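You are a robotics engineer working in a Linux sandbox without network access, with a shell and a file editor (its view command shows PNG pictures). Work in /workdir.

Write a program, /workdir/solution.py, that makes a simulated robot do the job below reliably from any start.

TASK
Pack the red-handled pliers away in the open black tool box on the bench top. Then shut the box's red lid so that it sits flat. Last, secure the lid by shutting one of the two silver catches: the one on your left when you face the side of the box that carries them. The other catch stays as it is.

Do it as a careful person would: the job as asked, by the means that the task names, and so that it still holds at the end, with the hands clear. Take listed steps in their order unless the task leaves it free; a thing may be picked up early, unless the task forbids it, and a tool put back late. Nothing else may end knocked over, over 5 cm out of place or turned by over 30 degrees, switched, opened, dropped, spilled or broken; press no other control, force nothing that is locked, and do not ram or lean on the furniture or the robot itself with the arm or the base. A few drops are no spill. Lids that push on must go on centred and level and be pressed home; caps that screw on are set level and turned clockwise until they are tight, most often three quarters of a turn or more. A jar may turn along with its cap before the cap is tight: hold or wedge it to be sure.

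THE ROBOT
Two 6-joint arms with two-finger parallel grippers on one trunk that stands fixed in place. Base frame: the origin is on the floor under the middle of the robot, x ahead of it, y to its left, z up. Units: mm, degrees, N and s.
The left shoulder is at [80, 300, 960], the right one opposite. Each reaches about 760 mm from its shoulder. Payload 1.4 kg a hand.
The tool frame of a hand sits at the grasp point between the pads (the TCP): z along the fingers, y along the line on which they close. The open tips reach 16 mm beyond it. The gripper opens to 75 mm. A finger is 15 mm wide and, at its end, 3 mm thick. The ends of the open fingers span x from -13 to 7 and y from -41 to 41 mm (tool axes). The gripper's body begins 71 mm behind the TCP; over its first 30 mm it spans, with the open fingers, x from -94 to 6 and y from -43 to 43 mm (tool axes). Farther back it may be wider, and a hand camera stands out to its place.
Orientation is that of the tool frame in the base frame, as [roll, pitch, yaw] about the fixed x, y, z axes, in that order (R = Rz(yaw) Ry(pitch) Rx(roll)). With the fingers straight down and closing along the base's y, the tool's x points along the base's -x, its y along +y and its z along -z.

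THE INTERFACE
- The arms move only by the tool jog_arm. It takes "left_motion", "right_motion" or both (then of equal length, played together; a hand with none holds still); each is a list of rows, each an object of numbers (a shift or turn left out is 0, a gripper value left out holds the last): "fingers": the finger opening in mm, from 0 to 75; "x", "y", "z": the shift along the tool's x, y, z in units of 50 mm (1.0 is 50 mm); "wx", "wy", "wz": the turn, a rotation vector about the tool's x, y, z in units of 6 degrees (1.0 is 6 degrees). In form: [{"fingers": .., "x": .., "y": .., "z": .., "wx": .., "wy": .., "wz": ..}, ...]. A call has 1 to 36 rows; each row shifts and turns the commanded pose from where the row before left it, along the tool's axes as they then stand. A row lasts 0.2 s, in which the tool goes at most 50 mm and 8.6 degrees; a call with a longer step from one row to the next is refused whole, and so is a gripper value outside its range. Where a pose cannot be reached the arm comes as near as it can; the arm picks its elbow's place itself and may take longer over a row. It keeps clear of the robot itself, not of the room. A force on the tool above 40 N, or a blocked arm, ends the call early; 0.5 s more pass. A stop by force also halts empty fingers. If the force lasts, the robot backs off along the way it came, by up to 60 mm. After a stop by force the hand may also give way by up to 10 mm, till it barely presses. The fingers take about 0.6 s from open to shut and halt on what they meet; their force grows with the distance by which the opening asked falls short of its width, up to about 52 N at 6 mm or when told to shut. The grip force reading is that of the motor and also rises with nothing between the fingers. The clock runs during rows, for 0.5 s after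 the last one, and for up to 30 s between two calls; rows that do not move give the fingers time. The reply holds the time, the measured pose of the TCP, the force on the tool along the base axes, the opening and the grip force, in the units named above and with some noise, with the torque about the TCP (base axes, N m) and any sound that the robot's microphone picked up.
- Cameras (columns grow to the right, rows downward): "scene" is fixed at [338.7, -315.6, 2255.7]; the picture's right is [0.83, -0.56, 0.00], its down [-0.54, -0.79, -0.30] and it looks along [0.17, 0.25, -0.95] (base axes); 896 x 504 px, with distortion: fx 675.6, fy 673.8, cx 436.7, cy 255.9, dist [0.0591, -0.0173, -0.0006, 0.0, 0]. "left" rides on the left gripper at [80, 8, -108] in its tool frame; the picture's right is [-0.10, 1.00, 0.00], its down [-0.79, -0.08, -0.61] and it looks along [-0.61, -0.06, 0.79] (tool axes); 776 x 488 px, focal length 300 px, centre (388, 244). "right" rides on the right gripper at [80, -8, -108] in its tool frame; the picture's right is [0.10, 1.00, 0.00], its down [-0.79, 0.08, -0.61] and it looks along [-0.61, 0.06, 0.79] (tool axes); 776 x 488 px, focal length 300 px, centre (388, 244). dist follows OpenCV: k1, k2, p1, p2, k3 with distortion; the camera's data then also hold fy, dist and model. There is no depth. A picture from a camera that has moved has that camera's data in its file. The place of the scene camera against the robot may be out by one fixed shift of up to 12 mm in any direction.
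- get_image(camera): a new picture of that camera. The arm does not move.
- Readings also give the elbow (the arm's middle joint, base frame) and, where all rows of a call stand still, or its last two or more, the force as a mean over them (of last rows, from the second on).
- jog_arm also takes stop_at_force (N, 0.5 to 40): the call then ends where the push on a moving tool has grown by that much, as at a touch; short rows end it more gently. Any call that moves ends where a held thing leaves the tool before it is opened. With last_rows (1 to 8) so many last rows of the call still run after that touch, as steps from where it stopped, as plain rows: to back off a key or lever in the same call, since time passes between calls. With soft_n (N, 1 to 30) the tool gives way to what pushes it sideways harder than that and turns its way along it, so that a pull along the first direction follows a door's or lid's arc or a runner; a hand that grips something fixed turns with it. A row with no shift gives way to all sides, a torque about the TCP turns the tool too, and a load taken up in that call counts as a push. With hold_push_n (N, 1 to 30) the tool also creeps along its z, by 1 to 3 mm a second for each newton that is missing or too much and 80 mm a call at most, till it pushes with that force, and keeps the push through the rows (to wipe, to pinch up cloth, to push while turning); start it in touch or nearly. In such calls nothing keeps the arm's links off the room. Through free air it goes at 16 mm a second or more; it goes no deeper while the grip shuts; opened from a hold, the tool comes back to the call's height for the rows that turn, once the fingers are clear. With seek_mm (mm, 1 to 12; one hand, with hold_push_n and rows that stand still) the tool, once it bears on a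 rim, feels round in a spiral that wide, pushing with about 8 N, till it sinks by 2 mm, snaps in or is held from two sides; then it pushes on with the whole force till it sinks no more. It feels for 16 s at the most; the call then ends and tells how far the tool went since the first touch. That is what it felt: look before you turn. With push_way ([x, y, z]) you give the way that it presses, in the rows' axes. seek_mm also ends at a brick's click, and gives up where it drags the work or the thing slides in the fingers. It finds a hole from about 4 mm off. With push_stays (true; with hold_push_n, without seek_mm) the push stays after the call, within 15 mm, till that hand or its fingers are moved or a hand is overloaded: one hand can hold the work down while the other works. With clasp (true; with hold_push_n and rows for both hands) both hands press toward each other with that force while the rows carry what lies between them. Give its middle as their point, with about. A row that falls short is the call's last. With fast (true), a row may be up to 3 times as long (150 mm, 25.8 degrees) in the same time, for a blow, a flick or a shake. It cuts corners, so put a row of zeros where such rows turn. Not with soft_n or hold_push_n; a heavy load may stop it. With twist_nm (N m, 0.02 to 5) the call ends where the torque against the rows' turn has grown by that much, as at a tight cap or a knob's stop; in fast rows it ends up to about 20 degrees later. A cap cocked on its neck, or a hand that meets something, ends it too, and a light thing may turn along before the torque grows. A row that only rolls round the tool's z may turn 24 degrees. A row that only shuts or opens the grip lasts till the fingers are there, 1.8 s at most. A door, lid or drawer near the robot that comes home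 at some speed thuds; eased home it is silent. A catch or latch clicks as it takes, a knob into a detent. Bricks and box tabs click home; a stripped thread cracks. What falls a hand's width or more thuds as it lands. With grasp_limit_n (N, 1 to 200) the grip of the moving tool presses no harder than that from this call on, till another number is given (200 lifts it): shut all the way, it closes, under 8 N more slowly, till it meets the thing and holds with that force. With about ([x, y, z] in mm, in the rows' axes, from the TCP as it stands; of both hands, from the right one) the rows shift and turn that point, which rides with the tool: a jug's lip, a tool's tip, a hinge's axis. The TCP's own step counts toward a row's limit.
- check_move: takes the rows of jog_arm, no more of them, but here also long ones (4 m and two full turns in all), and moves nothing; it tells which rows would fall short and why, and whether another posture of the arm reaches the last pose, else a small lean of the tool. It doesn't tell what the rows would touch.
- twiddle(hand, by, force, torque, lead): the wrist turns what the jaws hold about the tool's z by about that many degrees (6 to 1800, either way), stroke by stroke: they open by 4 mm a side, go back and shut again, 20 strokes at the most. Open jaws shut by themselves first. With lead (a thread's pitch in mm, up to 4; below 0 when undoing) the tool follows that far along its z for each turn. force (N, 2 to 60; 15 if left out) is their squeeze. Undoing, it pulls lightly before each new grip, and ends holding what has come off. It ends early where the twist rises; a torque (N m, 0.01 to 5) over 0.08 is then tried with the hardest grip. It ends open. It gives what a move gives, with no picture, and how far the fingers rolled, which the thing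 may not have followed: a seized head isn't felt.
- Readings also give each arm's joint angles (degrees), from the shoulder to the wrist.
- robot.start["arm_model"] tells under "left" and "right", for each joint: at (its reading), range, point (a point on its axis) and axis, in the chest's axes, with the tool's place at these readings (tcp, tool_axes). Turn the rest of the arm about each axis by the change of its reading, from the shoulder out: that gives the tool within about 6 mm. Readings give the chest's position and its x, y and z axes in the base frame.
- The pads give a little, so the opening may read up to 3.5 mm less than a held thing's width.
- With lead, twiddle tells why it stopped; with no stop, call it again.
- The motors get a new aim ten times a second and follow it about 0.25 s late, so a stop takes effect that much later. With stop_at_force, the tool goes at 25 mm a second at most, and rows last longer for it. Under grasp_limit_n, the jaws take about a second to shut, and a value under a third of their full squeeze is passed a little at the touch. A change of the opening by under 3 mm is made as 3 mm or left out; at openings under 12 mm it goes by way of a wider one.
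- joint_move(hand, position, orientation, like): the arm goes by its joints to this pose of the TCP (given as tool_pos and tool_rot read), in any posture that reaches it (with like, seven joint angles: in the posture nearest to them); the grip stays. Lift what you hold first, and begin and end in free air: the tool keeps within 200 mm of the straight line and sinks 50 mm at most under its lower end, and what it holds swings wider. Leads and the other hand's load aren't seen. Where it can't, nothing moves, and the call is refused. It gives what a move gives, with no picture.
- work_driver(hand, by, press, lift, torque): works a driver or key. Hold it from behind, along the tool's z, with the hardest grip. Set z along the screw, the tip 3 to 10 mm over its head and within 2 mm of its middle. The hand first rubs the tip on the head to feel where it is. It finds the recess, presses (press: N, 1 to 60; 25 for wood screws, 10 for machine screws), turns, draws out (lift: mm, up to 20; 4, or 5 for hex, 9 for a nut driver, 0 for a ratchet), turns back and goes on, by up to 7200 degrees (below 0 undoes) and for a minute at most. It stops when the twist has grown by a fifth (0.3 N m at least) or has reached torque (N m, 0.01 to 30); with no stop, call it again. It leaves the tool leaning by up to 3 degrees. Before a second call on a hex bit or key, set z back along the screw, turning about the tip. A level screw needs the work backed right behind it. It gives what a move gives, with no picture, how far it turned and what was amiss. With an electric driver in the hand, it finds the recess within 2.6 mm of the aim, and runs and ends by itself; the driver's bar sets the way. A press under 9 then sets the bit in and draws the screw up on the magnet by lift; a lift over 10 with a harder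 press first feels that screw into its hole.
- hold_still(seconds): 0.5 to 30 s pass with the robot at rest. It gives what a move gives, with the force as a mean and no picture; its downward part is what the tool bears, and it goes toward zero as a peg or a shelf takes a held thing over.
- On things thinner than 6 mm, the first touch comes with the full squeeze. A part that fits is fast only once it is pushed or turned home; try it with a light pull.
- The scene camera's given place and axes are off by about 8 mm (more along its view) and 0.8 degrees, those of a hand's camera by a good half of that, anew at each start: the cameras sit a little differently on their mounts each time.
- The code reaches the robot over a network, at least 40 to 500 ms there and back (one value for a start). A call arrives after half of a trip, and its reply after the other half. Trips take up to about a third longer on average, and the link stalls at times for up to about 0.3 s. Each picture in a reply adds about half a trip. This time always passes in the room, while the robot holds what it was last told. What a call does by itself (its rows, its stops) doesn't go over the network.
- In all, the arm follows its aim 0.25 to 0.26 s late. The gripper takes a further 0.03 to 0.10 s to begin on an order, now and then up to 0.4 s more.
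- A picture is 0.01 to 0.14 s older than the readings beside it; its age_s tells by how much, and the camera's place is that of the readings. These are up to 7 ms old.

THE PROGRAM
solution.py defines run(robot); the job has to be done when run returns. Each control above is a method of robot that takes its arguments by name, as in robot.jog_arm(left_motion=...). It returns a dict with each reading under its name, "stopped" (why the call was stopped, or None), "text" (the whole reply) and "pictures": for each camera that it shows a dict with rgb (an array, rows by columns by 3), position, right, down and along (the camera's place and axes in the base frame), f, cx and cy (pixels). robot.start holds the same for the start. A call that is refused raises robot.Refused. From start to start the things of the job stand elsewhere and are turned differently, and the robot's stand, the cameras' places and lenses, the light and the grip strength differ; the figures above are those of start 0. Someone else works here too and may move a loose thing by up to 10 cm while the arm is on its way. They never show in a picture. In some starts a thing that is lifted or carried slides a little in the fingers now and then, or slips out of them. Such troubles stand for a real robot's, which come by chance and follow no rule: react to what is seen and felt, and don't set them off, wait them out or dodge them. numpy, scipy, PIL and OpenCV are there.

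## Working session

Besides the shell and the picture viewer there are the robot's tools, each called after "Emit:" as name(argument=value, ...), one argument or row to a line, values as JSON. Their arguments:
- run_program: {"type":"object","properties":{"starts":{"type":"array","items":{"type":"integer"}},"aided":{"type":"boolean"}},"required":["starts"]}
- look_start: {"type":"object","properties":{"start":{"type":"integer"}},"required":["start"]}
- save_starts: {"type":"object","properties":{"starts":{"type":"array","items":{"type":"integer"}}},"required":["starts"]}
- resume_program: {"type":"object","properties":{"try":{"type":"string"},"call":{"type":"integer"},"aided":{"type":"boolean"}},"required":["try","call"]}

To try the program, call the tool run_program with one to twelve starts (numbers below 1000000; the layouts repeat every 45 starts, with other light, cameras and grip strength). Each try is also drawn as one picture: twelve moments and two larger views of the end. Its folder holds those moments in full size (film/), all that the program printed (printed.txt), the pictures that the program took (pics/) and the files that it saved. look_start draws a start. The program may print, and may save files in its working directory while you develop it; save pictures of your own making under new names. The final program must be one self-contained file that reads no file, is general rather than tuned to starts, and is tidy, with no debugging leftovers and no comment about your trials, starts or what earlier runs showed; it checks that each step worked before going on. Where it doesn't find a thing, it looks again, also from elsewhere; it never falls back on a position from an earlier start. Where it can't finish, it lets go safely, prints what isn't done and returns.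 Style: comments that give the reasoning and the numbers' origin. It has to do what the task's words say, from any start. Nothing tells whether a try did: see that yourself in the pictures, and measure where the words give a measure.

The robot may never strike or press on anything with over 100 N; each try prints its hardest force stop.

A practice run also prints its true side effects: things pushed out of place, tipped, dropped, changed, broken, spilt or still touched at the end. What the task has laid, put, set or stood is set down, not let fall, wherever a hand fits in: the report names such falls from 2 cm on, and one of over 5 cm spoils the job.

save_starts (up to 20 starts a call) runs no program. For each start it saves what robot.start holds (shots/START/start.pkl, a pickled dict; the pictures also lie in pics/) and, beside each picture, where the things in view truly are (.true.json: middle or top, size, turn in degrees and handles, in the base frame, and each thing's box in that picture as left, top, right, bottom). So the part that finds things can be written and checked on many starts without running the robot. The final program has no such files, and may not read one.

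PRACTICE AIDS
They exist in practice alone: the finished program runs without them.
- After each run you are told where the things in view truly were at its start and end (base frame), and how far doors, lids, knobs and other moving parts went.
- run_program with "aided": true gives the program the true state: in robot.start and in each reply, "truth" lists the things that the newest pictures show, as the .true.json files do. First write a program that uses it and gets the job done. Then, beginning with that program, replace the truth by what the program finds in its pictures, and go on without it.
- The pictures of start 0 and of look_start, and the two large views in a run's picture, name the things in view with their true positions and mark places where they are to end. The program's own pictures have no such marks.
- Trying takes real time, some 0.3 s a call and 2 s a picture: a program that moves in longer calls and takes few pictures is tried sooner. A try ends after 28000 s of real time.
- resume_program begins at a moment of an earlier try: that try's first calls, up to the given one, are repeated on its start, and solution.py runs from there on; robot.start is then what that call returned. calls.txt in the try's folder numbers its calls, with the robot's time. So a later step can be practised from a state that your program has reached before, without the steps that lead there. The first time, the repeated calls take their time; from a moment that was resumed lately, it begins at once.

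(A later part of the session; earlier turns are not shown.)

View /workdir/pics/q2027.png

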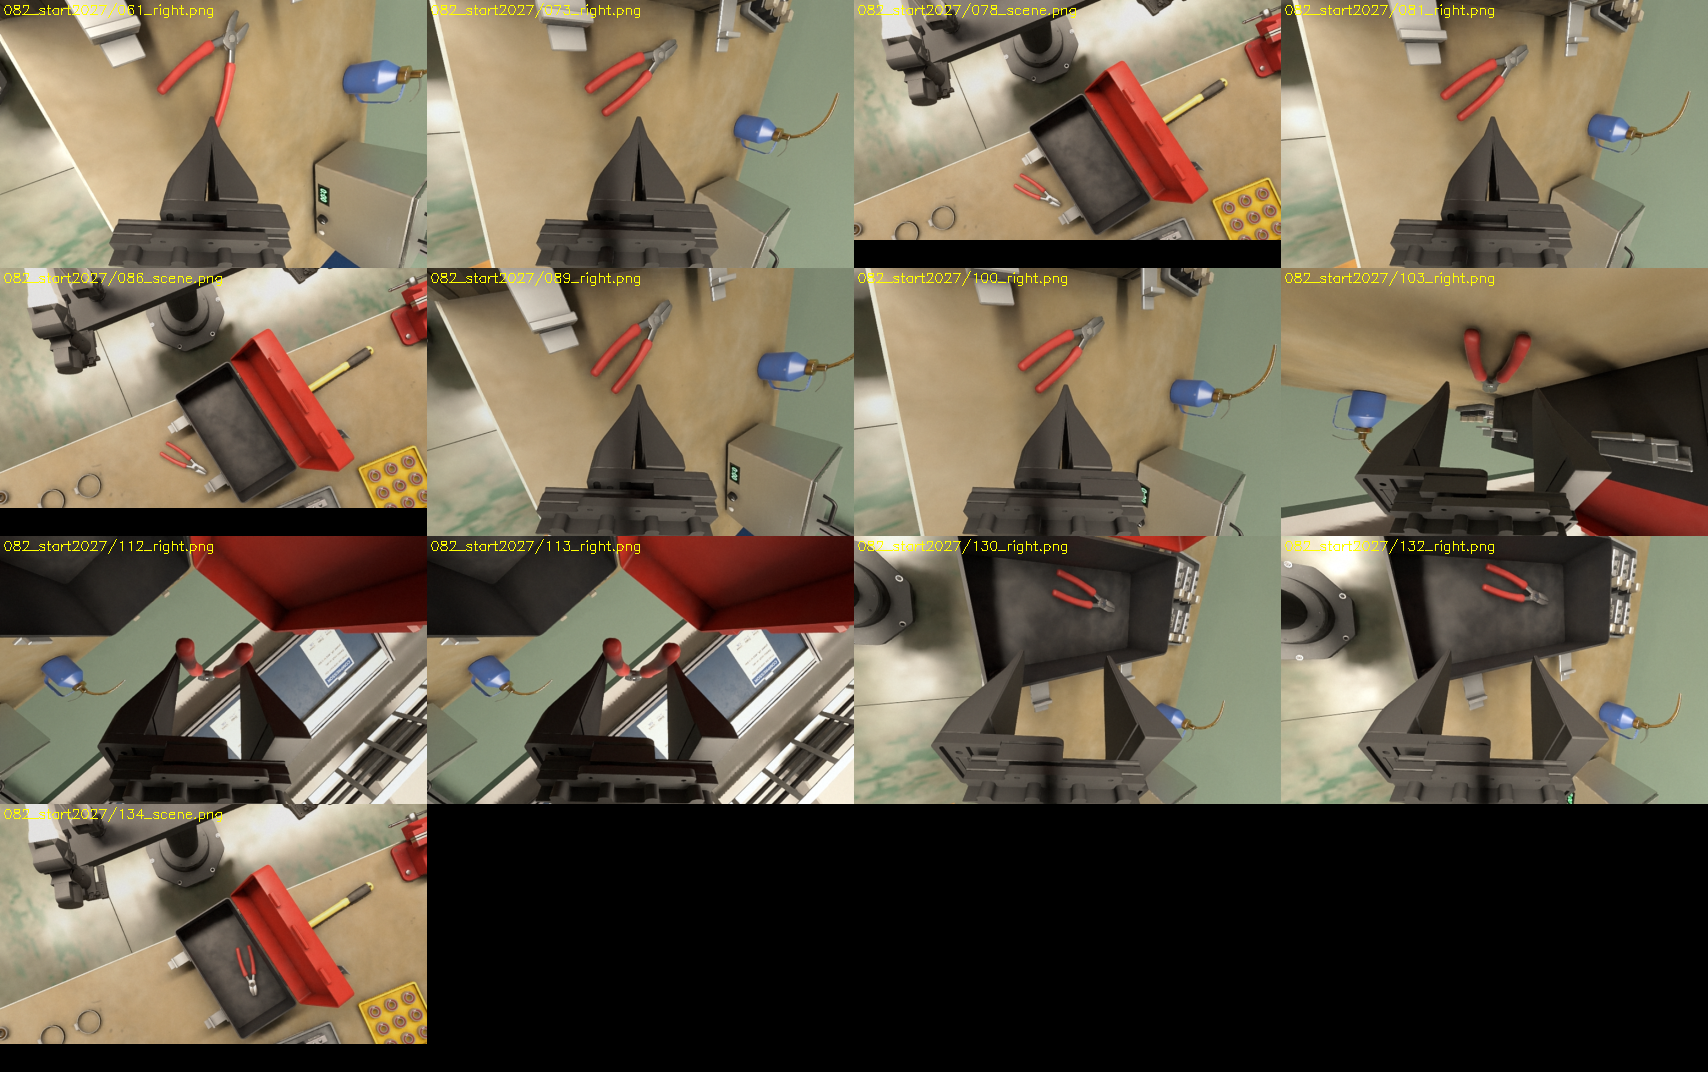

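View /workdir/pics/q2031.png

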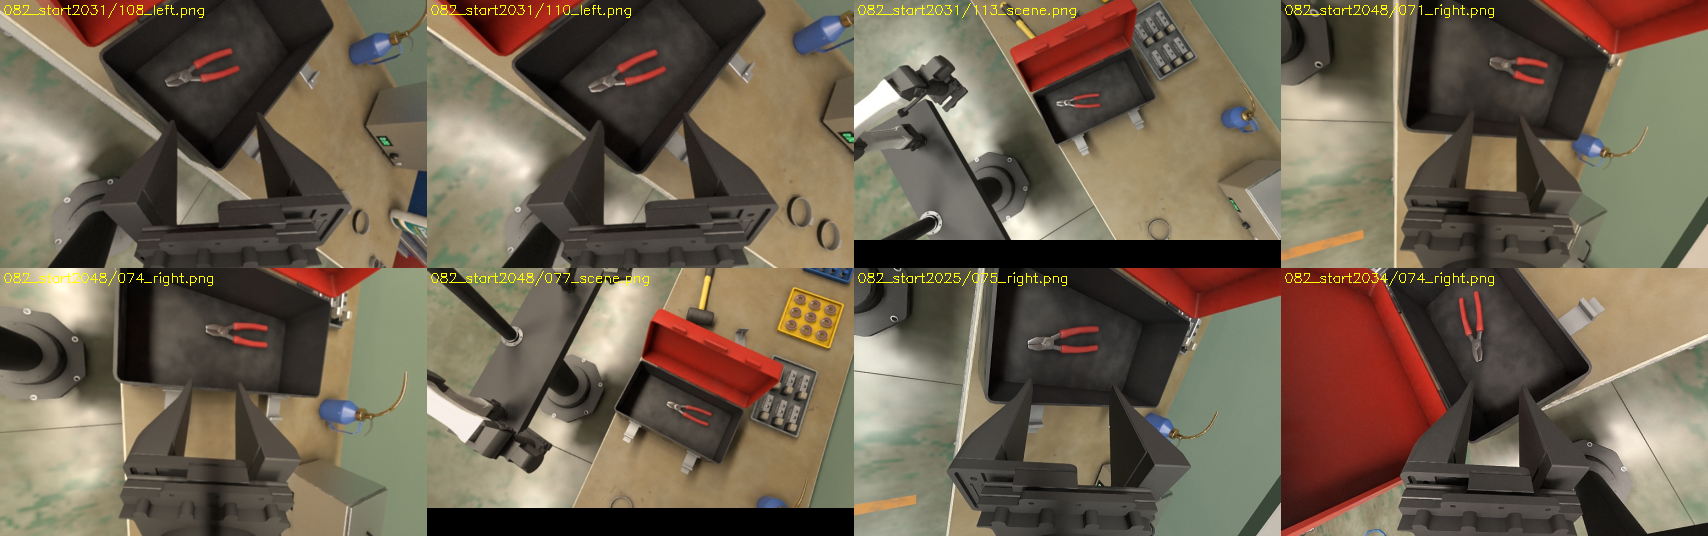

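Emit:
run_program(
  starts=[2050,2052,2053,2054,2056,2057,2058,2060,2061,2062,2063,2064],
)

```text
start 2050: the program ran to its end; ended at 282 s after 101 calls; force stops 0; side effects: none; picture: runs/083_start2050/film.png
truly, at the start (base frame, mm): pliers middle [584.0, -216.0, 868.0], turned 120.0 degrees; tool box top [701.0, 96.0, 863.0], turned 21.0 degrees; tool box lid middle [639.0, 260.0, 1078.0], turned to 105.0 degrees (shut 0.0, open 105.0); tool box left catch middle [646.0, -77.0, 939.0], turned to 90.0 degrees (shut 0.0, open 90.0); rubber mallet middle [600.0, 500.0, 889.0], turned -80.0 degrees; oily hose clamp middle [630.0, -556.0, 866.0], turned 0.0 degrees; tool box middle [701.0, 96.0, 921.0], turned 21.0 degrees
truly, at the end (base frame, mm): tool box lid middle [703.0, 92.0, 1026.0], turned to -0.0 degrees (shut 0.0, open 105.0); tool box left catch middle [639.0, -56.0, 986.0], turned to 0.0 degrees (shut 0.0, open 90.0); rubber mallet middle [600.0, 500.0, 889.0], turned -80.0 degrees
truly, parts that move: tool box lid turns from 0 (shut) to 105 (open) degrees: 105 at the start, -0 to 105 on the way, -0 at the end; tool box left catch turns from 0 (shut) to 90 (open) degrees: 90 at the start, -0 to 90 on the way, 0 at the end; tool box right catch turns from 0 (shut) to 90 (open) degrees: 90 at the start, 90 to 90 on the way, 90 at the end

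start 2052: the program ran to its end; ended at 450 s after 152 calls; force stops 5, the hardest at 40 N; side effects: none; picture: runs/083_start2052/film.png
truly, at the start (base frame, mm): pliers middle [684.0, -181.0, 868.0], turned -75.0 degrees; tool box top [685.0, 169.0, 863.0], turned -8.0 degrees; tool box lid middle [710.0, 343.0, 1078.0], turned to 105.0 degrees (shut 0.0, open 105.0); tool box left catch middle [554.0, 43.0, 939.0], turned to 90.0 degrees (shut 0.0, open 90.0); oily hose clamp middle [630.0, -426.0, 866.0], turned 0.0 degrees; rubber mallet middle [600.0, 500.0, 889.0], turned -80.0 degrees; oily hose clamp middle [630.0, -556.0, 866.0], turned 0.0 degrees; tool box middle [685.0, 169.0, 921.0], turned -8.0 degrees
truly, at the end (base frame, mm): tool box lid middle [685.0, 165.0, 1026.0], turned to -0.0 degrees (shut 0.0, open 105.0); tool box left catch middle [557.0, 66.0, 986.0], turned to 0.0 degrees (shut 0.0, open 90.0); rubber mallet middle [600.0, 500.0, 889.0], turned -80.0 degrees; oily hose clamp middle [630.0, -426.0, 866.0], turned 0.0 degrees; oily hose clamp middle [630.0, -556.0, 866.0], turned 0.0 degrees
truly, parts that move: tool box lid turns from 0 (shut) to 105 (open) degrees: 105 at the start, -0 to 105 on the way, -0 at the end; tool box left catch turns from 0 (shut) to 90 (open) degrees: 90 at the start, -0 to 90 on the way, 0 at the end; tool box right catch turns from 0 (shut) to 90 (open) degrees: 90 at the start, 90 to 90 on the way, 90 at the end; ultrasonic bath timer knob turns from 0 (shut) to 270 (open) degrees: 0 at the start, 0 to 0 on the way, 0 at the end

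start 2053: the program ran to its end; ended at 279 s after 99 calls; force stops 0; side effects: none; picture: runs/083_start2053/film.png
truly, at the start (base frame, mm): pliers middle [624.0, -259.0, 868.0], turned 47.0 degrees; tool box top [714.0, 10.0, 863.0], turned 14.0 degrees; tool box lid middle [672.0, 180.0, 1078.0], turned to 105.0 degrees (shut 0.0, open 105.0); tool box left catch middle [640.0, -156.0, 939.0], turned to 90.0 degrees (shut 0.0, open 90.0); rubber mallet middle [650.0, 450.0, 889.0], turned -80.0 degrees; oily hose clamp middle [680.0, -476.0, 866.0], turned 0.0 degrees; oily hose clamp middle [680.0, -606.0, 866.0], turned 0.0 degrees; tool box middle [714.0, 10.0, 921.0], turned 14.0 degrees
truly, at the end (base frame, mm): tool box lid middle [715.0, 6.0, 1026.0], turned to -0.0 degrees (shut 0.0, open 105.0); tool box left catch middle [635.0, -134.0, 986.0], turned to 0.0 degrees (shut 0.0, open 90.0); rubber mallet middle [650.0, 450.0, 889.0], turned -80.0 degrees
truly, parts that move: tool box lid turns from 0 (shut) to 105 (open) degrees: 105 at the start, -0 to 105 on the way, -0 at the end; tool box left catch turns from 0 (shut) to 90 (open) degrees: 90 at the start, 0 to 90 on the way, 0 at the end; tool box right catch turns from 0 (shut) to 90 (open) degrees: 90 at the start, 90 to 90 on the way, 90 at the end

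start 2054: the program ran to its end; ended at 359 s after 131 calls; force stops 0; side effects: none; picture: runs/083_start2054/film.png
truly, at the start (base frame, mm): pliers middle [671.0, -328.0, 868.0], turned 69.0 degrees; tool box top [706.0, 47.0, 863.0], turned -31.0 degrees; tool box lid middle [796.0, 198.0, 1078.0], turned to 105.0 degrees (shut 0.0, open 105.0); tool box left catch middle [537.0, -19.0, 939.0], turned to 90.0 degrees (shut 0.0, open 90.0); rubber mallet middle [650.0, 450.0, 889.0], turned -80.0 degrees; oily hose clamp middle [680.0, -476.0, 866.0], turned 0.0 degrees; tool box right catch middle [729.0, -133.0, 939.0], turned to 90.0 degrees (shut 0.0, open 90.0); tool box middle [706.0, 47.0, 921.0], turned -31.0 degrees; oily hose clamp middle [680.0, -606.0, 866.0], turned 0.0 degrees
truly, at the end (base frame, mm): tool box lid middle [704.0, 43.0, 1026.0], turned to -0.0 degrees (shut 0.0, open 105.0); tool box left catch middle [548.0, 0.0, 986.0], turned to 0.0 degrees (shut 0.0, open 90.0); rubber mallet middle [650.0, 450.0, 889.0], turned -80.0 degrees; oily hose clamp middle [680.0, -476.0, 866.0], turned 0.0 degrees
truly, parts that move: tool box lid turns from 0 (shut) to 105 (open) degrees: 105 at the start, -0 to 105 on the way, -0 at the end; tool box left catch turns from 0 (shut) to 90 (open) degrees: 90 at the start, -0 to 90 on the way, 0 at the end; tool box right catch turns from 0 (shut) to 90 (open) degrees: 90 at the start, 90 to 90 on the way, 90 at the end; ultrasonic bath timer knob turns from 0 (shut) to 270 (open) degrees: 0 at the start, 0 to 0 on the way, 0 at the end; ultrasonic bath power button slides from 0 (shut) to 2 (open) mm: -0 at the start, -0 to -0 on the way, -0 at the end; spray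 bottle trigger turns from 0 (shut) to 20 (open) degrees: -0 at the start, -0 to -0 on the way, -0 at the end

start 2056: the program ran to its end; ended at 357 s after 137 calls; force stops 0; side effects: none; picture: runs/083_start2056/film.png
truly, at the start (base frame, mm): pliers middle [588.0, -278.0, 868.0], turned 142.0 degrees; tool box top [702.0, 121.0, 863.0], turned 33.0 degrees; tool box lid middle [607.0, 269.0, 1078.0], turned to 105.0 degrees (shut 0.0, open 105.0); tool box left catch middle [685.0, -60.0, 939.0], turned to 90.0 degrees (shut 0.0, open 90.0); oily hose clamp middle [680.0, -426.0, 866.0], turned 0.0 degrees; rubber mallet middle [650.0, 500.0, 889.0], turned -80.0 degrees; oily hose clamp middle [680.0, -556.0, 866.0], turned 0.0 degrees; tool box middle [702.0, 121.0, 921.0], turned 33.0 degrees; greasy bearing middle [600.0, -700.0, 866.0], turned 0.0 degrees
truly, at the end (base frame, mm): tool box lid middle [702.0, 116.0, 1026.0], turned to -0.0 degrees (shut 0.0, open 105.0); tool box left catch middle [671.0, -42.0, 986.0], turned to 0.0 degrees (shut 0.0, open 90.0); rubber mallet middle [650.0, 500.0, 889.0], turned -80.0 degrees; oily hose clamp middle [680.0, -426.0, 866.0], turned 0.0 degrees
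truly, parts that move: tool box lid turns from 0 (shut) to 105 (open) degrees: 105 at the start, -0 to 105 on the way, -0 at the end; tool box left catch turns from 0 (shut) to 90 (open) degrees: 90 at the start, 0 to 90 on the way, 0 at the end; tool box right catch turns from 0 (shut) to 90 (open) degrees: 90 at the start, 90 to 90 on the way, 90 at the end; ultrasonic bath timer knob turns from 0 (shut) to 270 (open) degrees: 0 at the start, 0 to 0 on the way, 0 at the end

start 2057: the program ran to its end; ended at 291 s after 110 calls; force stops 0; side effects: none; picture: runs/083_start2057/film.png
truly, at the start (base frame, mm): pliers middle [590.0, -330.0, 868.0], turned -64.0 degrees; tool box top [689.0, 40.0, 863.0], turned -23.0 degrees; tool box lid middle [757.0, 202.0, 1078.0], turned to 105.0 degrees (shut 0.0, open 105.0); tool box left catch middle [531.0, -49.0, 939.0], turned to 90.0 degrees (shut 0.0, open 90.0); rubber mallet middle [650.0, 450.0, 889.0], turned -80.0 degrees; greasy bearing middle [600.0, -750.0, 866.0], turned 0.0 degrees; oily hose clamp middle [680.0, -476.0, 866.0], turned 0.0 degrees; greasy bearing middle [600.0, -810.0, 866.0], turned 0.0 degrees; tool box middle [689.0, 40.0, 921.0], turned -23.0 degrees
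truly, at the end (base frame, mm): tool box lid middle [688.0, 36.0, 1026.0], turned to -0.0 degrees (shut 0.0, open 105.0); tool box left catch middle [540.0, -29.0, 986.0], turned to 0.0 degrees (shut 0.0, open 90.0); rubber mallet middle [650.0, 450.0, 889.0], turned -80.0 degrees
truly, parts that move: tool box lid turns from 0 (shut) to 105 (open) degrees: 105 at the start, -0 to 105 on the way, -0 at the end; tool box left catch turns from 0 (shut) to 90 (open) degrees: 90 at the start, -0 to 90 on the way, 0 at the end; tool box right catch turns from 0 (shut) to 90 (open) degrees: 90 at the start, 90 to 90 on the way, 90 at the end

start 2058: the program ran to its end; ended at 318 s after 119 calls; force stops 0; side effects: none; picture: runs/083_start2058/film.png
truly, at the start (base frame, mm): pliers middle [705.0, -218.0, 868.0], turned -36.0 degrees; tool box top [705.0, 50.0, 863.0], turned -19.0 degrees; tool box lid middle [762.0, 216.0, 1078.0], turned to 105.0 degrees (shut 0.0, open 105.0); tool box left catch middle [553.0, -49.0, 939.0], turned to 90.0 degrees (shut 0.0, open 90.0); oily hose clamp middle [680.0, -376.0, 866.0], turned 0.0 degrees; rubber mallet middle [650.0, 550.0, 889.0], turned -80.0 degrees; oily hose clamp middle [680.0, -506.0, 866.0], turned 0.0 degrees; tool box middle [705.0, 50.0, 921.0], turned -19.0 degrees; greasy bearing middle [600.0, -650.0, 866.0], turned 0.0 degrees; tool box right catch middle [765.0, -121.0, 939.0], turned to 90.0 degrees (shut 0.0, open 90.0)
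truly, at the end (base frame, mm): tool box lid middle [704.0, 45.0, 1026.0], turned to -0.0 degrees (shut 0.0, open 105.0); tool box left catch middle [561.0, -29.0, 986.0], turned to 0.0 degrees (shut 0.0, open 90.0); rubber mallet middle [650.0, 550.0, 889.0], turned -80.0 degrees; oily hose clamp middle [680.0, -376.0, 866.0], turned 0.0 degrees
truly, parts that move: tool box lid turns from 0 (shut) to 105 (open) degrees: 105 at the start, -0 to 105 on the way, -0 at the end; tool box left catch turns from 0 (shut) to 90 (open) degrees: 90 at the start, -0 to 90 on the way, 0 at the end; tool box right catch turns from 0 (shut) to 90 (open) degrees: 90 at the start, 90 to 90 on the way, 90 at the end; spray bottle trigger turns from 0 (shut) to 20 (open) degrees: -0 at the start, -0 to -0 on the way, -0 at the end; ultrasonic bath timer knob turns from 0 (shut) to 270 (open) degrees: 0 at the start, 0 to 0 on the way, 0 at the end

start 2060: the program ran to its end; ended at 323 s after 108 calls; force stops 0; side effects: none; picture: runs/083_start2060/film.png
truly, at the start (base frame, mm): pliers middle [744.0, -296.0, 868.0], turned -38.0 degrees; tool box top [684.0, -28.0, 863.0], turned 4.0 degrees; tool box lid middle [671.0, 147.0, 1078.0], turned to 105.0 degrees (shut 0.0, open 105.0); tool box left catch middle [583.0, -179.0, 939.0], turned to 90.0 degrees (shut 0.0, open 90.0); rubber mallet middle [600.0, 500.0, 889.0], turned -80.0 degrees; oily hose clamp middle [630.0, -426.0, 866.0], turned 0.0 degrees; oily hose clamp middle [630.0, -556.0, 866.0], turned 0.0 degrees; tool box middle [684.0, -28.0, 921.0], turned 4.0 degrees; tool box right catch middle [806.0, -163.0, 939.0], turned to 90.0 degrees (shut 0.0, open 90.0)
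truly, at the end (base frame, mm): tool box lid middle [684.0, -33.0, 1026.0], turned to -0.0 degrees (shut 0.0, open 105.0); tool box left catch middle [581.0, -157.0, 986.0], turned to 0.0 degrees (shut 0.0, open 90.0); rubber mallet middle [600.0, 500.0, 889.0], turned -80.0 degrees; oily hose clamp middle [630.0, -426.0, 866.0], turned 0.0 degrees; oily hose clamp middle [630.0, -556.0, 866.0], turned 0.0 degrees
truly, parts that move: tool box lid turns from 0 (shut) to 105 (open) degrees: 105 at the start, -0 to 105 on the way, -0 at the end; tool box left catch turns from 0 (shut) to 90 (open) degrees: 90 at the start, -0 to 90 on the way, 0 at the end; tool box right catch turns from 0 (shut) to 90 (open) degrees: 90 at the start, 90 to 90 on the way, 90 at the end; ultrasonic bath timer knob turns from 0 (shut) to 270 (open) degrees: 0 at the start, 0 to 0 on the way, 0 at the end; ultrasonic bath power button slides from 0 (shut) to 2 (open) mm: -0 at the start, -0 to -0 on the way, -0 at the end; spray bottle trigger turns from 0 (shut) to 20 (open) degrees: -0 at the start, -0 to -0 on the way, -0 at the end

start 2061: the program ran to its end; ended at 273 s after 96 calls; force stops 0; side effects: none; picture: runs/083_start2061/film.png
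truly, at the start (base frame, mm): pliers middle [555.0, -336.0, 868.0], turned -78.0 degrees; tool box top [672.0, -64.0, 863.0], turned -4.0 degrees; tool box lid middle [685.0, 111.0, 1078.0], turned to 105.0 degrees (shut 0.0, open 105.0); tool box left catch middle [550.0, -198.0, 939.0], turned to 90.0 degrees (shut 0.0, open 90.0); rubber mallet middle [650.0, 500.0, 889.0], turned -80.0 degrees; greasy bearing middle [600.0, -760.0, 866.0], turned 0.0 degrees; oily hose clamp middle [680.0, -426.0, 866.0], turned 0.0 degrees
truly, at the end (base frame, mm): tool box lid middle [672.0, -68.0, 1026.0], turned to -0.0 degrees (shut 0.0, open 105.0); tool box left catch middle [551.0, -176.0, 986.0], turned to 0.0 degrees (shut 0.0, open 90.0); rubber mallet middle [650.0, 500.0, 889.0], turned -80.0 degrees
truly, parts that move: tool box lid turns from 0 (shut) to 105 (open) degrees: 105 at the start, -0 to 105 on the way, -0 at the end; tool box left catch turns from 0 (shut) to 90 (open) degrees: 90 at the start, -0 to 90 on the way, 0 at the end; tool box right catch turns from 0 (shut) to 90 (open) degrees: 90 at the start, 90 to 90 on the way, 90 at the end; ultrasonic bath timer knob turns from 0 (shut) to 270 (open) degrees: 0 at the start, 0 to 0 on the way, 0 at the end

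start 2062: the program ran to its end; ended at 287 s after 110 calls; force stops 0; side effects: none; picture: runs/083_start2062/film.png
truly, at the start (base frame, mm): pliers middle [586.0, -267.0, 868.0], turned 111.0 degrees; tool box top [756.0, 46.0, 863.0], turned 10.0 degrees; tool box lid middle [726.0, 219.0, 1078.0], turned to 105.0 degrees (shut 0.0, open 105.0); tool box left catch middle [670.0, -114.0, 939.0], turned to 90.0 degrees (shut 0.0, open 90.0); rubber mallet middle [650.0, 450.0, 889.0], turned -80.0 degrees; oily hose clamp middle [680.0, -476.0, 866.0], turned 0.0 degrees; oily hose clamp middle [680.0, -606.0, 866.0], turned 0.0 degrees; tool box middle [756.0, 46.0, 921.0], turned 10.0 degrees
truly, at the end (base frame, mm): tool box lid middle [757.0, 40.0, 1026.0], turned to -0.0 degrees (shut 0.0, open 105.0); tool box left catch middle [668.0, -94.0, 986.0], turned to 0.0 degrees (shut 0.0, open 90.0); rubber mallet middle [650.0, 450.0, 889.0], turned -80.0 degrees
truly, parts that move: tool box lid turns from 0 (shut) to 105 (open) degrees: 105 at the start, -0 to 105 on the way, -0 at the end; tool box left catch turns from 0 (shut) to 90 (open) degrees: 90 at the start, -0 to 90 on the way, 0 at the end; tool box right catch turns from 0 (shut) to 90 (open) degrees: 90 at the start, 90 to 90 on the way, 90 at the end

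start 2063: the program ran to its end; ended at 303 s after 119 calls; force stops 0; side effects: none; picture: runs/083_start2063/film.png
truly, at the start (base frame, mm): pliers middle [700.0, -215.0, 868.0], turned 119.0 degrees; tool box top [707.0, 71.0, 863.0], turned -4.0 degrees; tool box lid middle [720.0, 246.0, 1078.0], turned to 105.0 degrees (shut 0.0, open 105.0); tool box left catch middle [585.0, -63.0, 939.0], turned to 90.0 degrees (shut 0.0, open 90.0); oily hose clamp middle [630.0, -476.0, 866.0], turned 0.0 degrees; rubber mallet middle [600.0, 450.0, 889.0], turned -80.0 degrees; oily hose clamp middle [630.0, -606.0, 866.0], turned 0.0 degrees
truly, at the end (base frame, mm): tool box lid middle [707.0, 67.0, 1026.0], turned to -0.0 degrees (shut 0.0, open 105.0); tool box left catch middle [586.0, -40.0, 986.0], turned to 0.0 degrees (shut 0.0, open 90.0); rubber mallet middle [600.0, 450.0, 889.0], turned -80.0 degrees; oily hose clamp middle [630.0, -476.0, 866.0], turned 0.0 degrees
truly, parts that move: tool box lid turns from 0 (shut) to 105 (open) degrees: 105 at the start, -0 to 105 on the way, -0 at the end; tool box left catch turns from 0 (shut) to 90 (open) degrees: 90 at the start, -0 to 90 on the way, 0 at the end; tool box right catch turns from 0 (shut) to 90 (open) degrees: 90 at the start, 90 to 90 on the way, 90 at the end

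start 2064: the program ran to its end; ended at 311 s after 110 calls; force stops 0; side effects: none; picture: runs/083_start2064/film.png
truly, at the start (base frame, mm): pliers middle [610.0, -280.0, 868.0], turned -41.0 degrees; tool box top [728.0, 117.0, 863.0], turned -25.0 degrees; tool box lid middle [801.0, 277.0, 1078.0], turned to 105.0 degrees (shut 0.0, open 105.0); tool box left catch middle [567.0, 34.0, 939.0], turned to 90.0 degrees (shut 0.0, open 90.0); rubber mallet middle [650.0, 500.0, 889.0], turned -80.0 degrees; oily hose clamp middle [680.0, -426.0, 866.0], turned 0.0 degrees; tool box middle [728.0, 117.0, 921.0], turned -25.0 degrees; oily hose clamp middle [680.0, -556.0, 866.0], turned 0.0 degrees; tool box right catch middle [770.0, -60.0, 939.0], turned to 90.0 degrees (shut 0.0, open 90.0)
truly, at the end (base frame, mm): tool box lid middle [726.0, 114.0, 1026.0], turned to -0.0 degrees (shut 0.0, open 105.0); tool box left catch middle [576.0, 55.0, 986.0], turned to 0.0 degrees (shut 0.0, open 90.0); rubber mallet middle [650.0, 500.0, 889.0], turned -80.0 degrees
truly, parts that move: tool box lid turns from 0 (shut) to 105 (open) degrees: 105 at the start, -0 to 105 on the way, -0 at the end; tool box left catch turns from 0 (shut) to 90 (open) degrees: 90 at the start, -0 to 90 on the way, 0 at the end; tool box right catch turns from 0 (shut) to 90 (open) degrees: 90 at the start, 90 to 90 on the way, 90 at the end
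```

```bash
cd /workdir && sed -n 1,480p solution.py
```

```text
"""Pack the red-handled pliers in the tool box, shut its lid and shut its left catch.

1. The scene camera finds the box roughly. Each hand's camera then views it from several sides,
   which tells how far that soft arm truly is from where its motors read it.
2. The right hand picks up the pliers, after swinging them round if it cannot close across them as they lie.
   It lays them on the box's floor, or passes them to the left hand where only that one reaches.
3. The left hand takes the lid by its near end and leads it down.
4. The left hand braces the box from behind while the right fingertips raise the catch and press it home.

Each step checks its result by sight, by the grip's width or by the catch's click, and is taken up again if it failed.
"""
import contextlib
import itertools

import cv2
import numpy as np
from scipy import ndimage
from scipy.spatial.transform import Rotation


class Trouble(Exception):
    """A step cannot be finished; the text says what is wrong."""


# ---------------------------------------------------------------- geometry
# Poses are 4 x 4 matrices in mm, angles are degrees. All of these helpers take
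# stacks of values, so that a planner can judge thousands of poses at once.

def shift(x=0.0, y=0.0, z=0.0):
    xyz = np.stack(np.broadcast_arrays(x, y, z), -1)
    pose = np.tile(np.eye(4), xyz.shape[:-1] + (1, 1))
    pose[..., :3, 3] = xyz
    return pose


def turn(axis, degrees):
    angle = np.radians(degrees)
    j, k = {'x': (1, 2), 'y': (2, 0), 'z': (0, 1)}[axis]
    pose = np.tile(np.eye(4), np.shape(angle) + (1, 1))
    pose[..., j, j] = pose[..., k, k] = np.cos(angle)
    pose[..., k, j], pose[..., j, k] = np.sin(angle), -np.sin(angle)
    return pose


def displacement(d):
    """The pose for six numbers: a shift and a rotation vector."""
    d = np.asarray(d, float)
    pose = shift(d[..., 0], d[..., 1], d[..., 2])
    rotation = Rotation.from_rotvec(d[..., 3:].reshape(-1, 3), degrees=True)
    pose[..., :3, :3] = rotation.as_matrix().reshape(d.shape[:-1] + (3, 3))
    return pose


def difference(a, b):
    """The displacement that leads from pose a to pose b, in a's axes."""
    step = inverse(a) @ b
    return np.concatenate([step[..., :3, 3], Rotation.from_matrix(step[..., :3, :3]).as_rotvec(degrees=True)], -1)


def inverse(pose):
    return np.linalg.inv(pose)


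def carry(pose, points):
    """Points (n x 3) of a frame, as seen from outside that frame."""
    return np.asarray(points) @ np.swapaxes(pose[..., :3, :3], -1, -2) + pose[..., None, :3, 3]


def length(v):
    return np.linalg.norm(v, axis=-1)


def unit(v):
    return v / (length(v)[..., None] + 1e-9)


def least(*values):
    return np.min(np.broadcast_arrays(*values), axis=0)


def slopes(function, x, step=0.05):
    """Numerical derivatives of a function, one for each entry of x, in the last axis."""
    base = function(x)
    return np.stack([(function(x + e) - base) / step for e in np.eye(len(x)) * step], -1)


def maximise(score, low, high, count=250, rounds=10):
    """Search a box of parameters: sample it, then resample ever closer round the best."""
    rng = np.random.default_rng(0)
    low, high = np.array(low, float), np.array(high, float)
    x = np.vstack([(low + high) / 2, rng.uniform(low, high, (count * 5, len(low)))])
    value = np.concatenate([score(part) for part in np.array_split(x, 5)])
    for i in range(rounds):
        best = np.argsort(-value)[:16]
        spread = 0.12 * 0.7 ** i * (high - low) * rng.normal(size=(count, len(low)))
        new = np.clip(x[rng.choice(best, count)] + spread, low, high)
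        x, value = np.vstack([x[best], new]), np.concatenate([value[best], score(new)])
    return x[value.argmax()], value.max()


# ---------------------------------------------------------------- the arms
# Link lengths and joint ranges are those of robot.start["arm_model"], without
# its idle third entry. The left arm is the mirror image of the right one.

SIDE = {'left': 1, 'right': -1}
OTHER = {'left': 'right', 'right': 'left'}
JOINT_LOW = np.array([-148, -88, 2, -88, 2, -118.0])
JOINT_HIGH = np.array([173, 118, 175, 88, 178, 118.0])
UPPER_ARM, FOREARM, FOREARM_ANGLE = 264.0, np.hypot(245, 60), np.degrees(np.arctan2(60, 245))
WRIST_TO_TCP = shift(44, 0, 166.3)
STIFFNESS = np.array([80, 80, 80, 10, 10, 10.0])    # N m/rad, from the joints' give under a known push
OPEN = 75.0
DOWN = turn('y', 180)                               # fingers down, camera toward the robot
TIP, TIP_RADIUS = shift(z=11), 5.0                  # the shut fingers' end, taken as a ball
WRIST_BALLS = np.array([(-58, 0, 0, 34), (-80, 0, 0, 34), (0, 0, -74, 42), (-40, 0, -45, 28)], float)
# The forearm ends in a bracket of 76 x 60 mm, whose corners stand out by 48.
FOREARM_BALLS = np.array([(-25 - 44 * i, 0, 0, radius) for i, radius in enumerate((48, 46, 38, 36, 36, 36))], float)
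# Which of an arm's balls count, where part of the hand is meant to touch something.
BEYOND_TIPS, BEYOND_FINGERS = np.r_[6:15, 21:57], np.r_[30:57]


def joint_room(q):
    """A degree counts as 3 mm; 3 degrees are kept for the joints' unknown offsets."""
    return 3 * (np.minimum(q - JOINT_LOW, JOINT_HIGH - q).min(-1) - 3)


class Arm:
    """The motion and the bulk of one arm, whose shoulder stands so many mm off its nominal place."""

    def __init__(self, hand, off=(0, 0, 0)):
        self.side = SIDE[hand]
        self.shoulder = shift(*np.add((60, 300 * self.side, 960), off))

    def links(self, q):
        """The frames of the forearm's end, the wrist and the tool for joint angles q."""
        q, s = np.moveaxis(np.asarray(q, float), -1, 0), -self.side
        forearm = (self.shoulder @ turn('z', s * q[0]) @ shift(x=20) @ turn('y', q[1])
                   @ shift(z=UPPER_ARM) @ turn('y', q[2] - 90) @ shift(245, 0, 60))
        wrist = forearm @ turn('y', q[3] + 90) @ shift(z=74)
        return forearm, wrist, wrist @ turn('x', s * (q[4] - 90)) @ turn('z', s * q[5]) @ WRIST_TO_TCP

    def tool(self, q):
        return self.links(q)[2]

    def reach(self, tool):
        """Joint angles for a tool pose, and the room left to the arm's limits (about mm; below 0: none)."""
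        s = -self.side
        wrist = inverse(self.shoulder) @ tool @ inverse(WRIST_TO_TCP)
        heading = np.degrees(np.arctan2(wrist[..., 1, 3], wrist[..., 0, 3]))
        wrist = turn('z', -heading) @ wrist
        pitch = np.arctan2(wrist[..., 0, 2], wrist[..., 2, 2])
        rest = turn('y', -np.degrees(pitch)) @ wrist
        ahead, up = wrist[..., 0, 3] - 20 - 74 * np.sin(pitch), wrist[..., 2, 3] - 74 * np.cos(pitch)
        span = np.hypot(ahead, up)
        bend = np.arccos(np.clip((span ** 2 - UPPER_ARM ** 2 - FOREARM ** 2) / (2 * UPPER_ARM * FOREARM), -1, 1))
        q2 = np.degrees(np.arctan2(ahead, up) - np.arctan2(FOREARM * np.sin(bend), UPPER_ARM + FOREARM * np.cos(bend)))
        q3 = np.degrees(bend) + FOREARM_ANGLE
        q4 = (np.degrees(pitch) - q2 - q3 + 180) % 360 - 180
        q5 = 90 + s * np.degrees(np.arctan2(-rest[..., 1, 2], rest[..., 2, 2]))
        q6 = s * np.degrees(np.arctan2(-rest[..., 0, 1], rest[..., 0, 0]))
        q = np.stack([s * heading, q2, q3, q4, q5, q6], -1)
        # In the last 2.5 mm of stretch (11 degrees of bend) the elbow's friction alone reads as a force of 40 N.
        return q, least(4 * (UPPER_ARM + FOREARM - 2.5 - span), joint_room(q))

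    def joints(self, tool):
        return self.reach(tool)[0]

    def bearing(self, place):
        """The heading from the shoulder to a place."""
        return np.degrees(np.arctan2(place[..., 1] - self.shoulder[1, 3], place[..., 0] - self.shoulder[0, 3]))

    def give(self, q, force):
        """How far beyond q the soft joints must be aimed for the TCP to push with this force."""
        here, there = self.tool(q)[..., None, :3, 3], self.tool(q[..., None, :] + 0.05 * np.eye(6))[..., :3, 3]
        return np.degrees((there - here) @ force / (1000 * np.radians(0.05)) / STIFFNESS)

    def parts(self, q, opening):
        """The arm as convex groups of balls, (centres, radii) for each, from its data sheet and its side views."""
        sections = [(13, -6, 4, 4), (0, -10, 4, 6), (-15, -22, 3, 9),
                    (-30, -40, 1, 13), (-45, -60, -2, 18), (-60, -76, -6, 24)]
        fingers = [[(x, side * (opening + thick) / 2, z, thick / 2)
                    for z, back, front, thick in sections for x in np.linspace(back, front, 2 if z > -20 else 3)]
                   for side in (-1, 1)]
        rail = [(x, y, -80, 14) for x in (-80, -44, -8) for y in (-36, 0, 36)]
        motors = [(-44, 0, z, 32) for z in (-112, -145, -178)] + [(-82, 0, -100, 16)]
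        camera = [(86, 8 * self.side, -116, 18)] + [(x, 6 * self.side, -115, 7) for x in (10, 35, 58)]
        forearm, wrist, tool = self.links(q)
        groups = [(tool, np.array(part, float)) for part in fingers + [rail, motors, camera]]
        groups += [(wrist, WRIST_BALLS), (forearm, FOREARM_BALLS)]
        return [(carry(frame, part[:, :3]), part[:, 3]) for frame, part in groups]

    def balls(self, q, opening, load=None):
        """All balls of the arm, and after them those of the pliers if it holds them in the pose load."""
        centres, radii = zip(*self.parts(q, opening), *([] if load is None else [pliers_balls(self.tool(q) @ load)]))
        return np.concatenate(centres, -2), np.concatenate(radii)

    def blocks(self, q):
        """The arm as an obstacle to the other one."""
        forearm, wrist, tool = self.links(q)
        return [(tool, (-30, -45, -30), (8, 45, 16)), (tool, (-94, -62, -100), (8, 62, -30)),
                (tool, (-76, -32, -210), (-12, 32, -100)), (tool, (0, -26, -134), (104, 26, -98)),
                (wrist, (-114, -40, -116), (42, 40, 34)), (forearm, (-290, -40, -60), (40, 40, 40))]


# ---------------------------------------------------------------- the things
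# Sizes were measured in calibrated pictures. The box's frame has its origin on the
# bench under its middle, x along the box away from the robot and y toward the hinge.

BENCH, BENCH_EDGE = 860.0, 530.0                    # its top, and the farthest that its front edge lies
BOX_FLOOR, RIM, LID_TOP = 3.0, 123.0, 178.0
HINGE, LID_OPEN = (106.0, RIM), 105.0
# The catches are on the -y side. Facing that side one looks along +y, with -x on one's left.
LEFT_CATCH, RIGHT_CATCH, CATCH_OPEN = -112.0, 112.0, 90.0


def lid_frame(angle):
    """Carries points of the shut lid to where they are at this opening angle."""
    return shift(0, *HINGE) @ turn('x', -angle) @ inverse(shift(0, *HINGE))


def catch_frame(x, angle):
    """Origin on the pivot; the plate runs 70 mm along z, with its outer face at y = -15."""
    return shift(x, -108, 91) @ turn('x', angle)


# The pliers' frame has x toward the head, y across the handles, and its origin at their middle.
PLIERS_HEIGHT = 8.0                                 # of that origin, when they lie flat
PIVOT, PLIERS_CENTRE = 46.0, 10.0                   # the x of the rivet, and of their centre of mass
PLIERS_WEIGHT = np.array([0, 0, 2.0])               # N, going by the arm's sag
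PLIERS_BALLS = np.array([(x, side * y, 0, 7) for side in (-1, 1) for x, y in
                         ((-80, 20), (-58, 21), (-36, 20), (-14, 19), (8, 15), (34, 6), (56, 5), (79, 1))], float)


def spread_out(points, spread):
    """Where points of the shut pliers are when the handles stand open by this angle."""
    x, y = points[:, 0] - PIVOT, points[:, 1]
    angle = np.radians(np.asarray(spread)[..., None] / 2) * np.sign(x * y)
    cos, sin = np.cos(angle), np.sin(angle)
    return np.stack(np.broadcast_arrays(PIVOT + x * cos - y * sin, x * sin + y * cos, points[:, 2]), -1)


def pliers_balls(pose, spread=0.0):
    return carry(pose, spread_out(PLIERS_BALLS[:, :3], spread)), PLIERS_BALLS[:, 3]


def pliers_width(x, spread=0.0):
    shut = np.interp(x, [-86, -40, -10, 12, 32, 70, 86], [53, 54, 50, 44, 24, 24, 13])
    return shut + np.abs(x - PIVOT) * np.radians(spread)


# ---------------------------------------------------------------- clearance
# An obstacle is a block: (frame, low corner, high corner).

def block_distance(points, frame, low, high):
    low, high = np.array(low, np.float32), np.array(high, np.float32)
    local = carry(inverse(frame).astype(np.float32), points)
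    x, y, z = (np.abs(local[..., i] - (low[i] + high[i]) / 2) - (high[i] - low[i]) / 2 for i in range(3))
    outside = np.sqrt(np.maximum(x, 0) ** 2 + np.maximum(y, 0) ** 2 + np.maximum(z, 0) ** 2)
    return outside + np.minimum(np.maximum(np.maximum(x, y), z), 0)


def clearance(balls, blocks, which=slice(None)):
    centres, radii = balls[0][..., which, :].astype(np.float32), balls[1][which]
    return least(*[(block_distance(centres, *block) - radii).min(-1) for block in blocks])


def gap(balls, others):
    a, b = balls[0].astype(np.float32), others[0].astype(np.float32)
    square = (a * a).sum(-1)[..., None] + (b * b).sum(-1)[..., None, :] - 2 * a @ np.swapaxes(b, -1, -2)
    return (np.sqrt(np.maximum(square, 0)) - (balls[1][:, None] + others[1]).astype(np.float32)).min((-1, -2))


def bench_block(layer=0):
    return [(np.eye(4), (470, -1200, 700), (1300, 1200, BENCH + layer))]


def room_blocks(box):
    """The robot's trunk and mast, and room kept free for what else stands on the bench."""
    base = np.eye(4)
    return [(base, (-150, -450, 0), (150, 450, 890)), (base, (-150, -60, 0), (40, 60, 2000)),
            (base, (870, -1200, BENCH), (1300, 1200, 1120)), (base, (380, 590, BENCH), (900, 1200, 1010)),
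            (base, (470, -1200, BENCH), (900, -680, 1120)), (box, (-260, 104, 0), (400, 600, 62))]


def body_blocks(box, wall=4):
    """The near end, the far end, the front and the back, each so thick from its inner face outward."""
    x, y = 196 + wall, 100 + wall
    return [(box, (-x, -y, 0), (-196, y, RIM)), (box, (196, -y, 0), (x, y, RIM)),
            (box, (-x, -y, 0), (x, -100, RIM)), (box, (-x, 100, 0), (x, y, RIM))]


def solid_box(box):
    return [(box, (-200, -104, 0), (200, 104, RIM))]


def lid_block(box, angle):
    return [(box @ lid_frame(angle), (-200, -104, RIM), (200, 104, LID_TOP))]


def lid_fittings(box, angle):
    """The carry bar, and the keepers and lip on the lid's free edge."""
    frame = box @ lid_frame(angle)
    return [(frame, (-76, -8, LID_TOP), (76, 8, 220)), (frame, (-132, -120, RIM), (132, -104, RIM + 16))]


def catch_block(box, x, angle=CATCH_OPEN):
    return [(box @ catch_frame(x, angle), (-18, -15, 0), (18, 1, 70))]


# ---------------------------------------------------------------- pictures

DARK, RED, GREY = 0, 1, 2


def given_pose(picture):
    pose = shift(*picture['position'])
    axes = np.column_stack([picture['right'], picture['down'], picture['along']])
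    pose[:3, :3] = Rotation.from_matrix(axes).as_matrix()
    return pose


class View:
    """A picture, with maps of its darkness, redness and greyness and of where the robot hides things."""

    def __init__(self, picture):
        self.given = given_pose(picture)
        self.pose = self.given
        self.focal = np.array([picture['f'], picture.get('fy', picture['f'])], float)
        self.centre = np.array([picture['cx'], picture['cy']], float)
        self.distortion = np.array(picture.get('dist', np.zeros(5)), float)
        self.rgb = cv2.GaussianBlur(np.asarray(picture['rgb'], np.float32), (0, 0), 0.7)
        red, green, blue = np.moveaxis(self.rgb, -1, 0)
        # The maps are ratios, so the exposure drops out. The wooden bench stays under
        # a redness of about 0.12; the lid and the handles lie near 0.4.
        redness = np.clip(((red - green) / (red + green + 15) - 0.12) / 0.3, 0, 1)
        self.maps = np.stack([-np.log(red + 15), redness, 2 * (blue - red) / (blue + red + 15)])
        self.hidden = np.zeros(red.shape, np.uint8)

    def pixels(self, points):
        """Pixels of points that are given in the camera's frame."""
        k1, k2, p1, p2, k3 = self.distortion
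        x, y = np.moveaxis(np.clip(points[..., :2] / np.maximum(points[..., 2:], 5), -3, 3), -1, 0)
        r2 = np.minimum(x * x + y * y, 2)
        gain = 1 + k1 * r2 + k2 * r2 ** 2 + k3 * r2 ** 3
        bent = [x * gain + 2 * p1 * x * y + p2 * (r2 + 2 * x * x), y * gain + 2 * p2 * x * y + p1 * (r2 + 2 * y * y)]
        return np.stack(bent, -1) * self.focal + self.centre

    def project(self, points):
        return self.pixels(carry(inverse(self.pose), points))

    def on_level(self, pixels, height):
        """Where the rays of these pixels meet a level plane."""
        matrix = np.array([[self.focal[0], 0, self.centre[0]], [0, self.focal[1], self.centre[1]], [0, 0, 1]])
        flat = cv2.undistortPoints(np.asarray(pixels, float).reshape(-1, 1, 2), matrix, self.distortion)[:, 0]
        rays = np.c_[flat, np.ones(len(flat))] @ self.pose[:3, :3].T
        return self.pose[:3, 3] + rays * (height - self.pose[2, 3]) / np.minimum(rays[:, 2:], -1e-3)

    def hide(self, points, margin):
        """Mark the convex hull of these points, and so many pixels round it, as hidden."""
        local = carry(inverse(self.pose), points)
        local = local[local[:, 2] > 15]
        if len(local) > 2:
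            hull = cv2.convexHull(self.pixels(local).astype(np.int32))
            cv2.fillConvexPoly(self.hidden, hull, 1)
            cv2.polylines(self.hidden, [hull], True, 1, 2 * margin)

    def hide_balls(self, centres, radii, margin):
        spokes = np.vstack([np.eye(3), -np.eye(3), 0.58 * corners((-1, -1, -1), (1, 1, 1))])
        self.hide((centres[:, None] + radii[:, None, None] * spokes).reshape(-1, 3), margin)

    def shows(self, pixels):
        rows, columns = self.hidden.shape
        inside = ((pixels > 3) & (pixels < (columns - 4, rows - 4))).all(-1)
        column, row = np.moveaxis(np.where(inside[..., None], pixels, 0).astype(int), -1, 0)
        return inside & (self.hidden[row, column] == 0)


def corners(low, high):
    return np.array([(x, y, z) for x in (low[0], high[0]) for y in (low[1], high[1]) for z in (low[2], high[2])], float)


def sample(maps, kind, pixels):
    where = [np.broadcast_to(kind, pixels.shape[:-1]), pixels[..., 1], pixels[..., 0]]
    return ndimage.map_coordinates(maps, where, order=1, mode='nearest')


def behind(eye, points, frame, low, high):
    """Which points a block hides from the eye."""
    eye, points = carry(inverse(frame), eye[None]), carry(inverse(frame), points)
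    ray = points - eye + 1e-9
    a, b = (np.array(low) - eye) / ray, (np.array(high) - eye) / ray
    return np.maximum(np.minimum(a, b).max(-1), 0) < np.minimum(np.maximum(a, b).min(-1), 1)


def shell_edges(bottom, top, wider=0.0):
    """Points on the edges of the box's rounded 400 x 208 shell: (place, direction, two face normals)."""
    radius, up = 14, np.array([0, 0, 1.0])
    angles = np.radians(np.concatenate([90 * k + np.linspace(0, 90, 5) for k in range(4)]))
    ring = np.repeat([(1, 1, 0), (-1, 1, 0), (-1, -1, 0), (1, -1, 0)], 5, 0) * (199 - radius, 103.5 + wider - radius, 0)
    ring = ring + radius * np.c_[np.cos(angles), np.sin(angles), 0 * angles] + (0, wider, 0)
    sides = unit(np.cross(np.roll(ring, -1, 0) - ring, up))
    edges = []
    for i, (a, b) in enumerate(zip(ring, np.roll(ring, -1, 0))):
        for start, end, face in ((a + bottom * up, b + bottom * up, -up), (a + top * up, b + top * up, up),
                                 (a + bottom * up, a + top * up, sides[i - 1])):
            count = int(round(length(end - start) / 10))
            edges += [(start + (end - start) * (k + 0.5) / count, unit(end - start), sides[i], face)
                      for k in range(count)]
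    return np.array(edges)


BODY_EDGES, LID_EDGES = shell_edges(1.3, RIM - 0.8), shell_edges(RIM, LID_TOP - 0.3, 1.2)
# The keepers and a lip break the lid's free edge, so that stretch is left out.
LID_EDGES = LID_EDGES[(np.abs(LID_EDGES[:, 0] - (0, -104, RIM)) > (140, 2, 2)).any(1)]


def box_outline(eye, lid_angle):
    """The outlines of the dark body and the red lid, as seen from a point of the box's frame.

    An outline is (points, unit vectors that lead out of it, the map in which it shows)."""
    body = (np.eye(4), (-198, -102, 2), (198, 102, RIM - 2))
    lid = (lid_frame(lid_angle), (-198, -102, RIM + 2), (198, 102, LID_TOP - 2))
    parts = []
    for edges, frame, screen, kind in ((BODY_EDGES, body[0], lid, DARK), (LID_EDGES, lid[0], body, RED)):
        points = carry(frame, edges[:, 0])
        along, face_a, face_b = np.moveaxis(edges[:, 1:] @ frame[:3, :3].T, 1, 0)
        sight = eye - points
        keep = ((face_a * sight).sum(1) * (face_b * sight).sum(1) < 0) & ~behind(eye, points, *screen)
        keep &= length(points[:, 1:] - HINGE) > 14      # there the two parts run into each other
        if kind == DARK:        # against the lid the body is no darker in every light
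            keep &= ~behind(eye, eye + 3 * (points - eye), *screen)
        out = unit(np.cross(along, sight))
        out *= np.sign((out * (face_a + face_b)).sum(1))[:, None]
        parts.append((points[keep], out[keep], np.full(keep.sum(), kind)))
    return [np.concatenate(column) for column in zip(*parts)]


def pliers_outline(eye):
    """The outline of the pliers' two red handles and grey head, as seen from a point of their frame."""
    x = np.linspace(-80, 10, 16)
    y, radius = np.interp(x, [-80, -45, -10, 10], [20.3, 20.7, 18.3, 14.7]), np.interp(x, [-80, 0, 10], [6.3, 7, 7.7])
    points, outs = [], []
    for side in (-1, 1):
        axis = np.c_[x, side * y, 0 * x]
        sight = unit(eye - axis)
        across = unit(np.cross(np.gradient(axis, axis=0), sight))
        lengthwise = np.cross(sight, across)
        for k, out in [(slice(None), across), (slice(None), -across),
                       ([0] * 3, unit(-lengthwise[0] + np.outer([-0.5, 0, 0.5], across[0]))),
                       ([-1] * 3, 0.7 * unit(lengthwise[-1] + np.outer([-0.5, 0, 0.5], across[-1])))]:
            points.append(axis[k] + out * radius[k, None])
            outs.append(unit(out))
    kinds = np.r_[np.full(sum(map(len, points)), RED), np.full(16, GREY)]
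    x = np.linspace(50, 82, 8)
    for side in (-1, 1):                # the jaws' flanks mirror the bench, so only their face shows grey
        points.append(np.c_[x, side * np.interp(x, [68, 86], [12, 6]), np.full(8, 5.5 * np.sign(eye[2]))])
        outs.append(np.tile((0, side, 0), (8, 1)))
    return np.vstack(points), np.vstack(outs), kinds


def fingers_outline(opening):
    """The outline of the fingers as their own camera sees it, in the tool's frame."""
    profile = np.array([(-46.2, 0, -45), (-15.6, 0, 3.7), (-3.9, 0, 16), (6, 0, 16),
                        (6, 3, 16), (6, 7.2, -9.9), (6.3, 21.6, -45)])
    pieces = [(a + (b - a) * (k + 0.5) / count, b - a)
              for a, b, count in zip(profile, profile[1:], (10, 4, 3, 3, 8, 8)) for k in range(count)]

    def outline(eye):
        points, outs = [], []
        for side in (-1, 1):
            place, along = np.moveaxis((np.array(pieces) + [(0, opening / 2, 0), (0, 0, 0)]) * (1, side, 1), 1, 0)
            points.append(place)
            outs.append(side * unit(np.cross(eye - place, along)))
        return np.vstack(points), np.vstack(outs), np.full(2 * len(pieces), DARK)

    return outline


class Match:
    """An outline fitted to a picture.
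```

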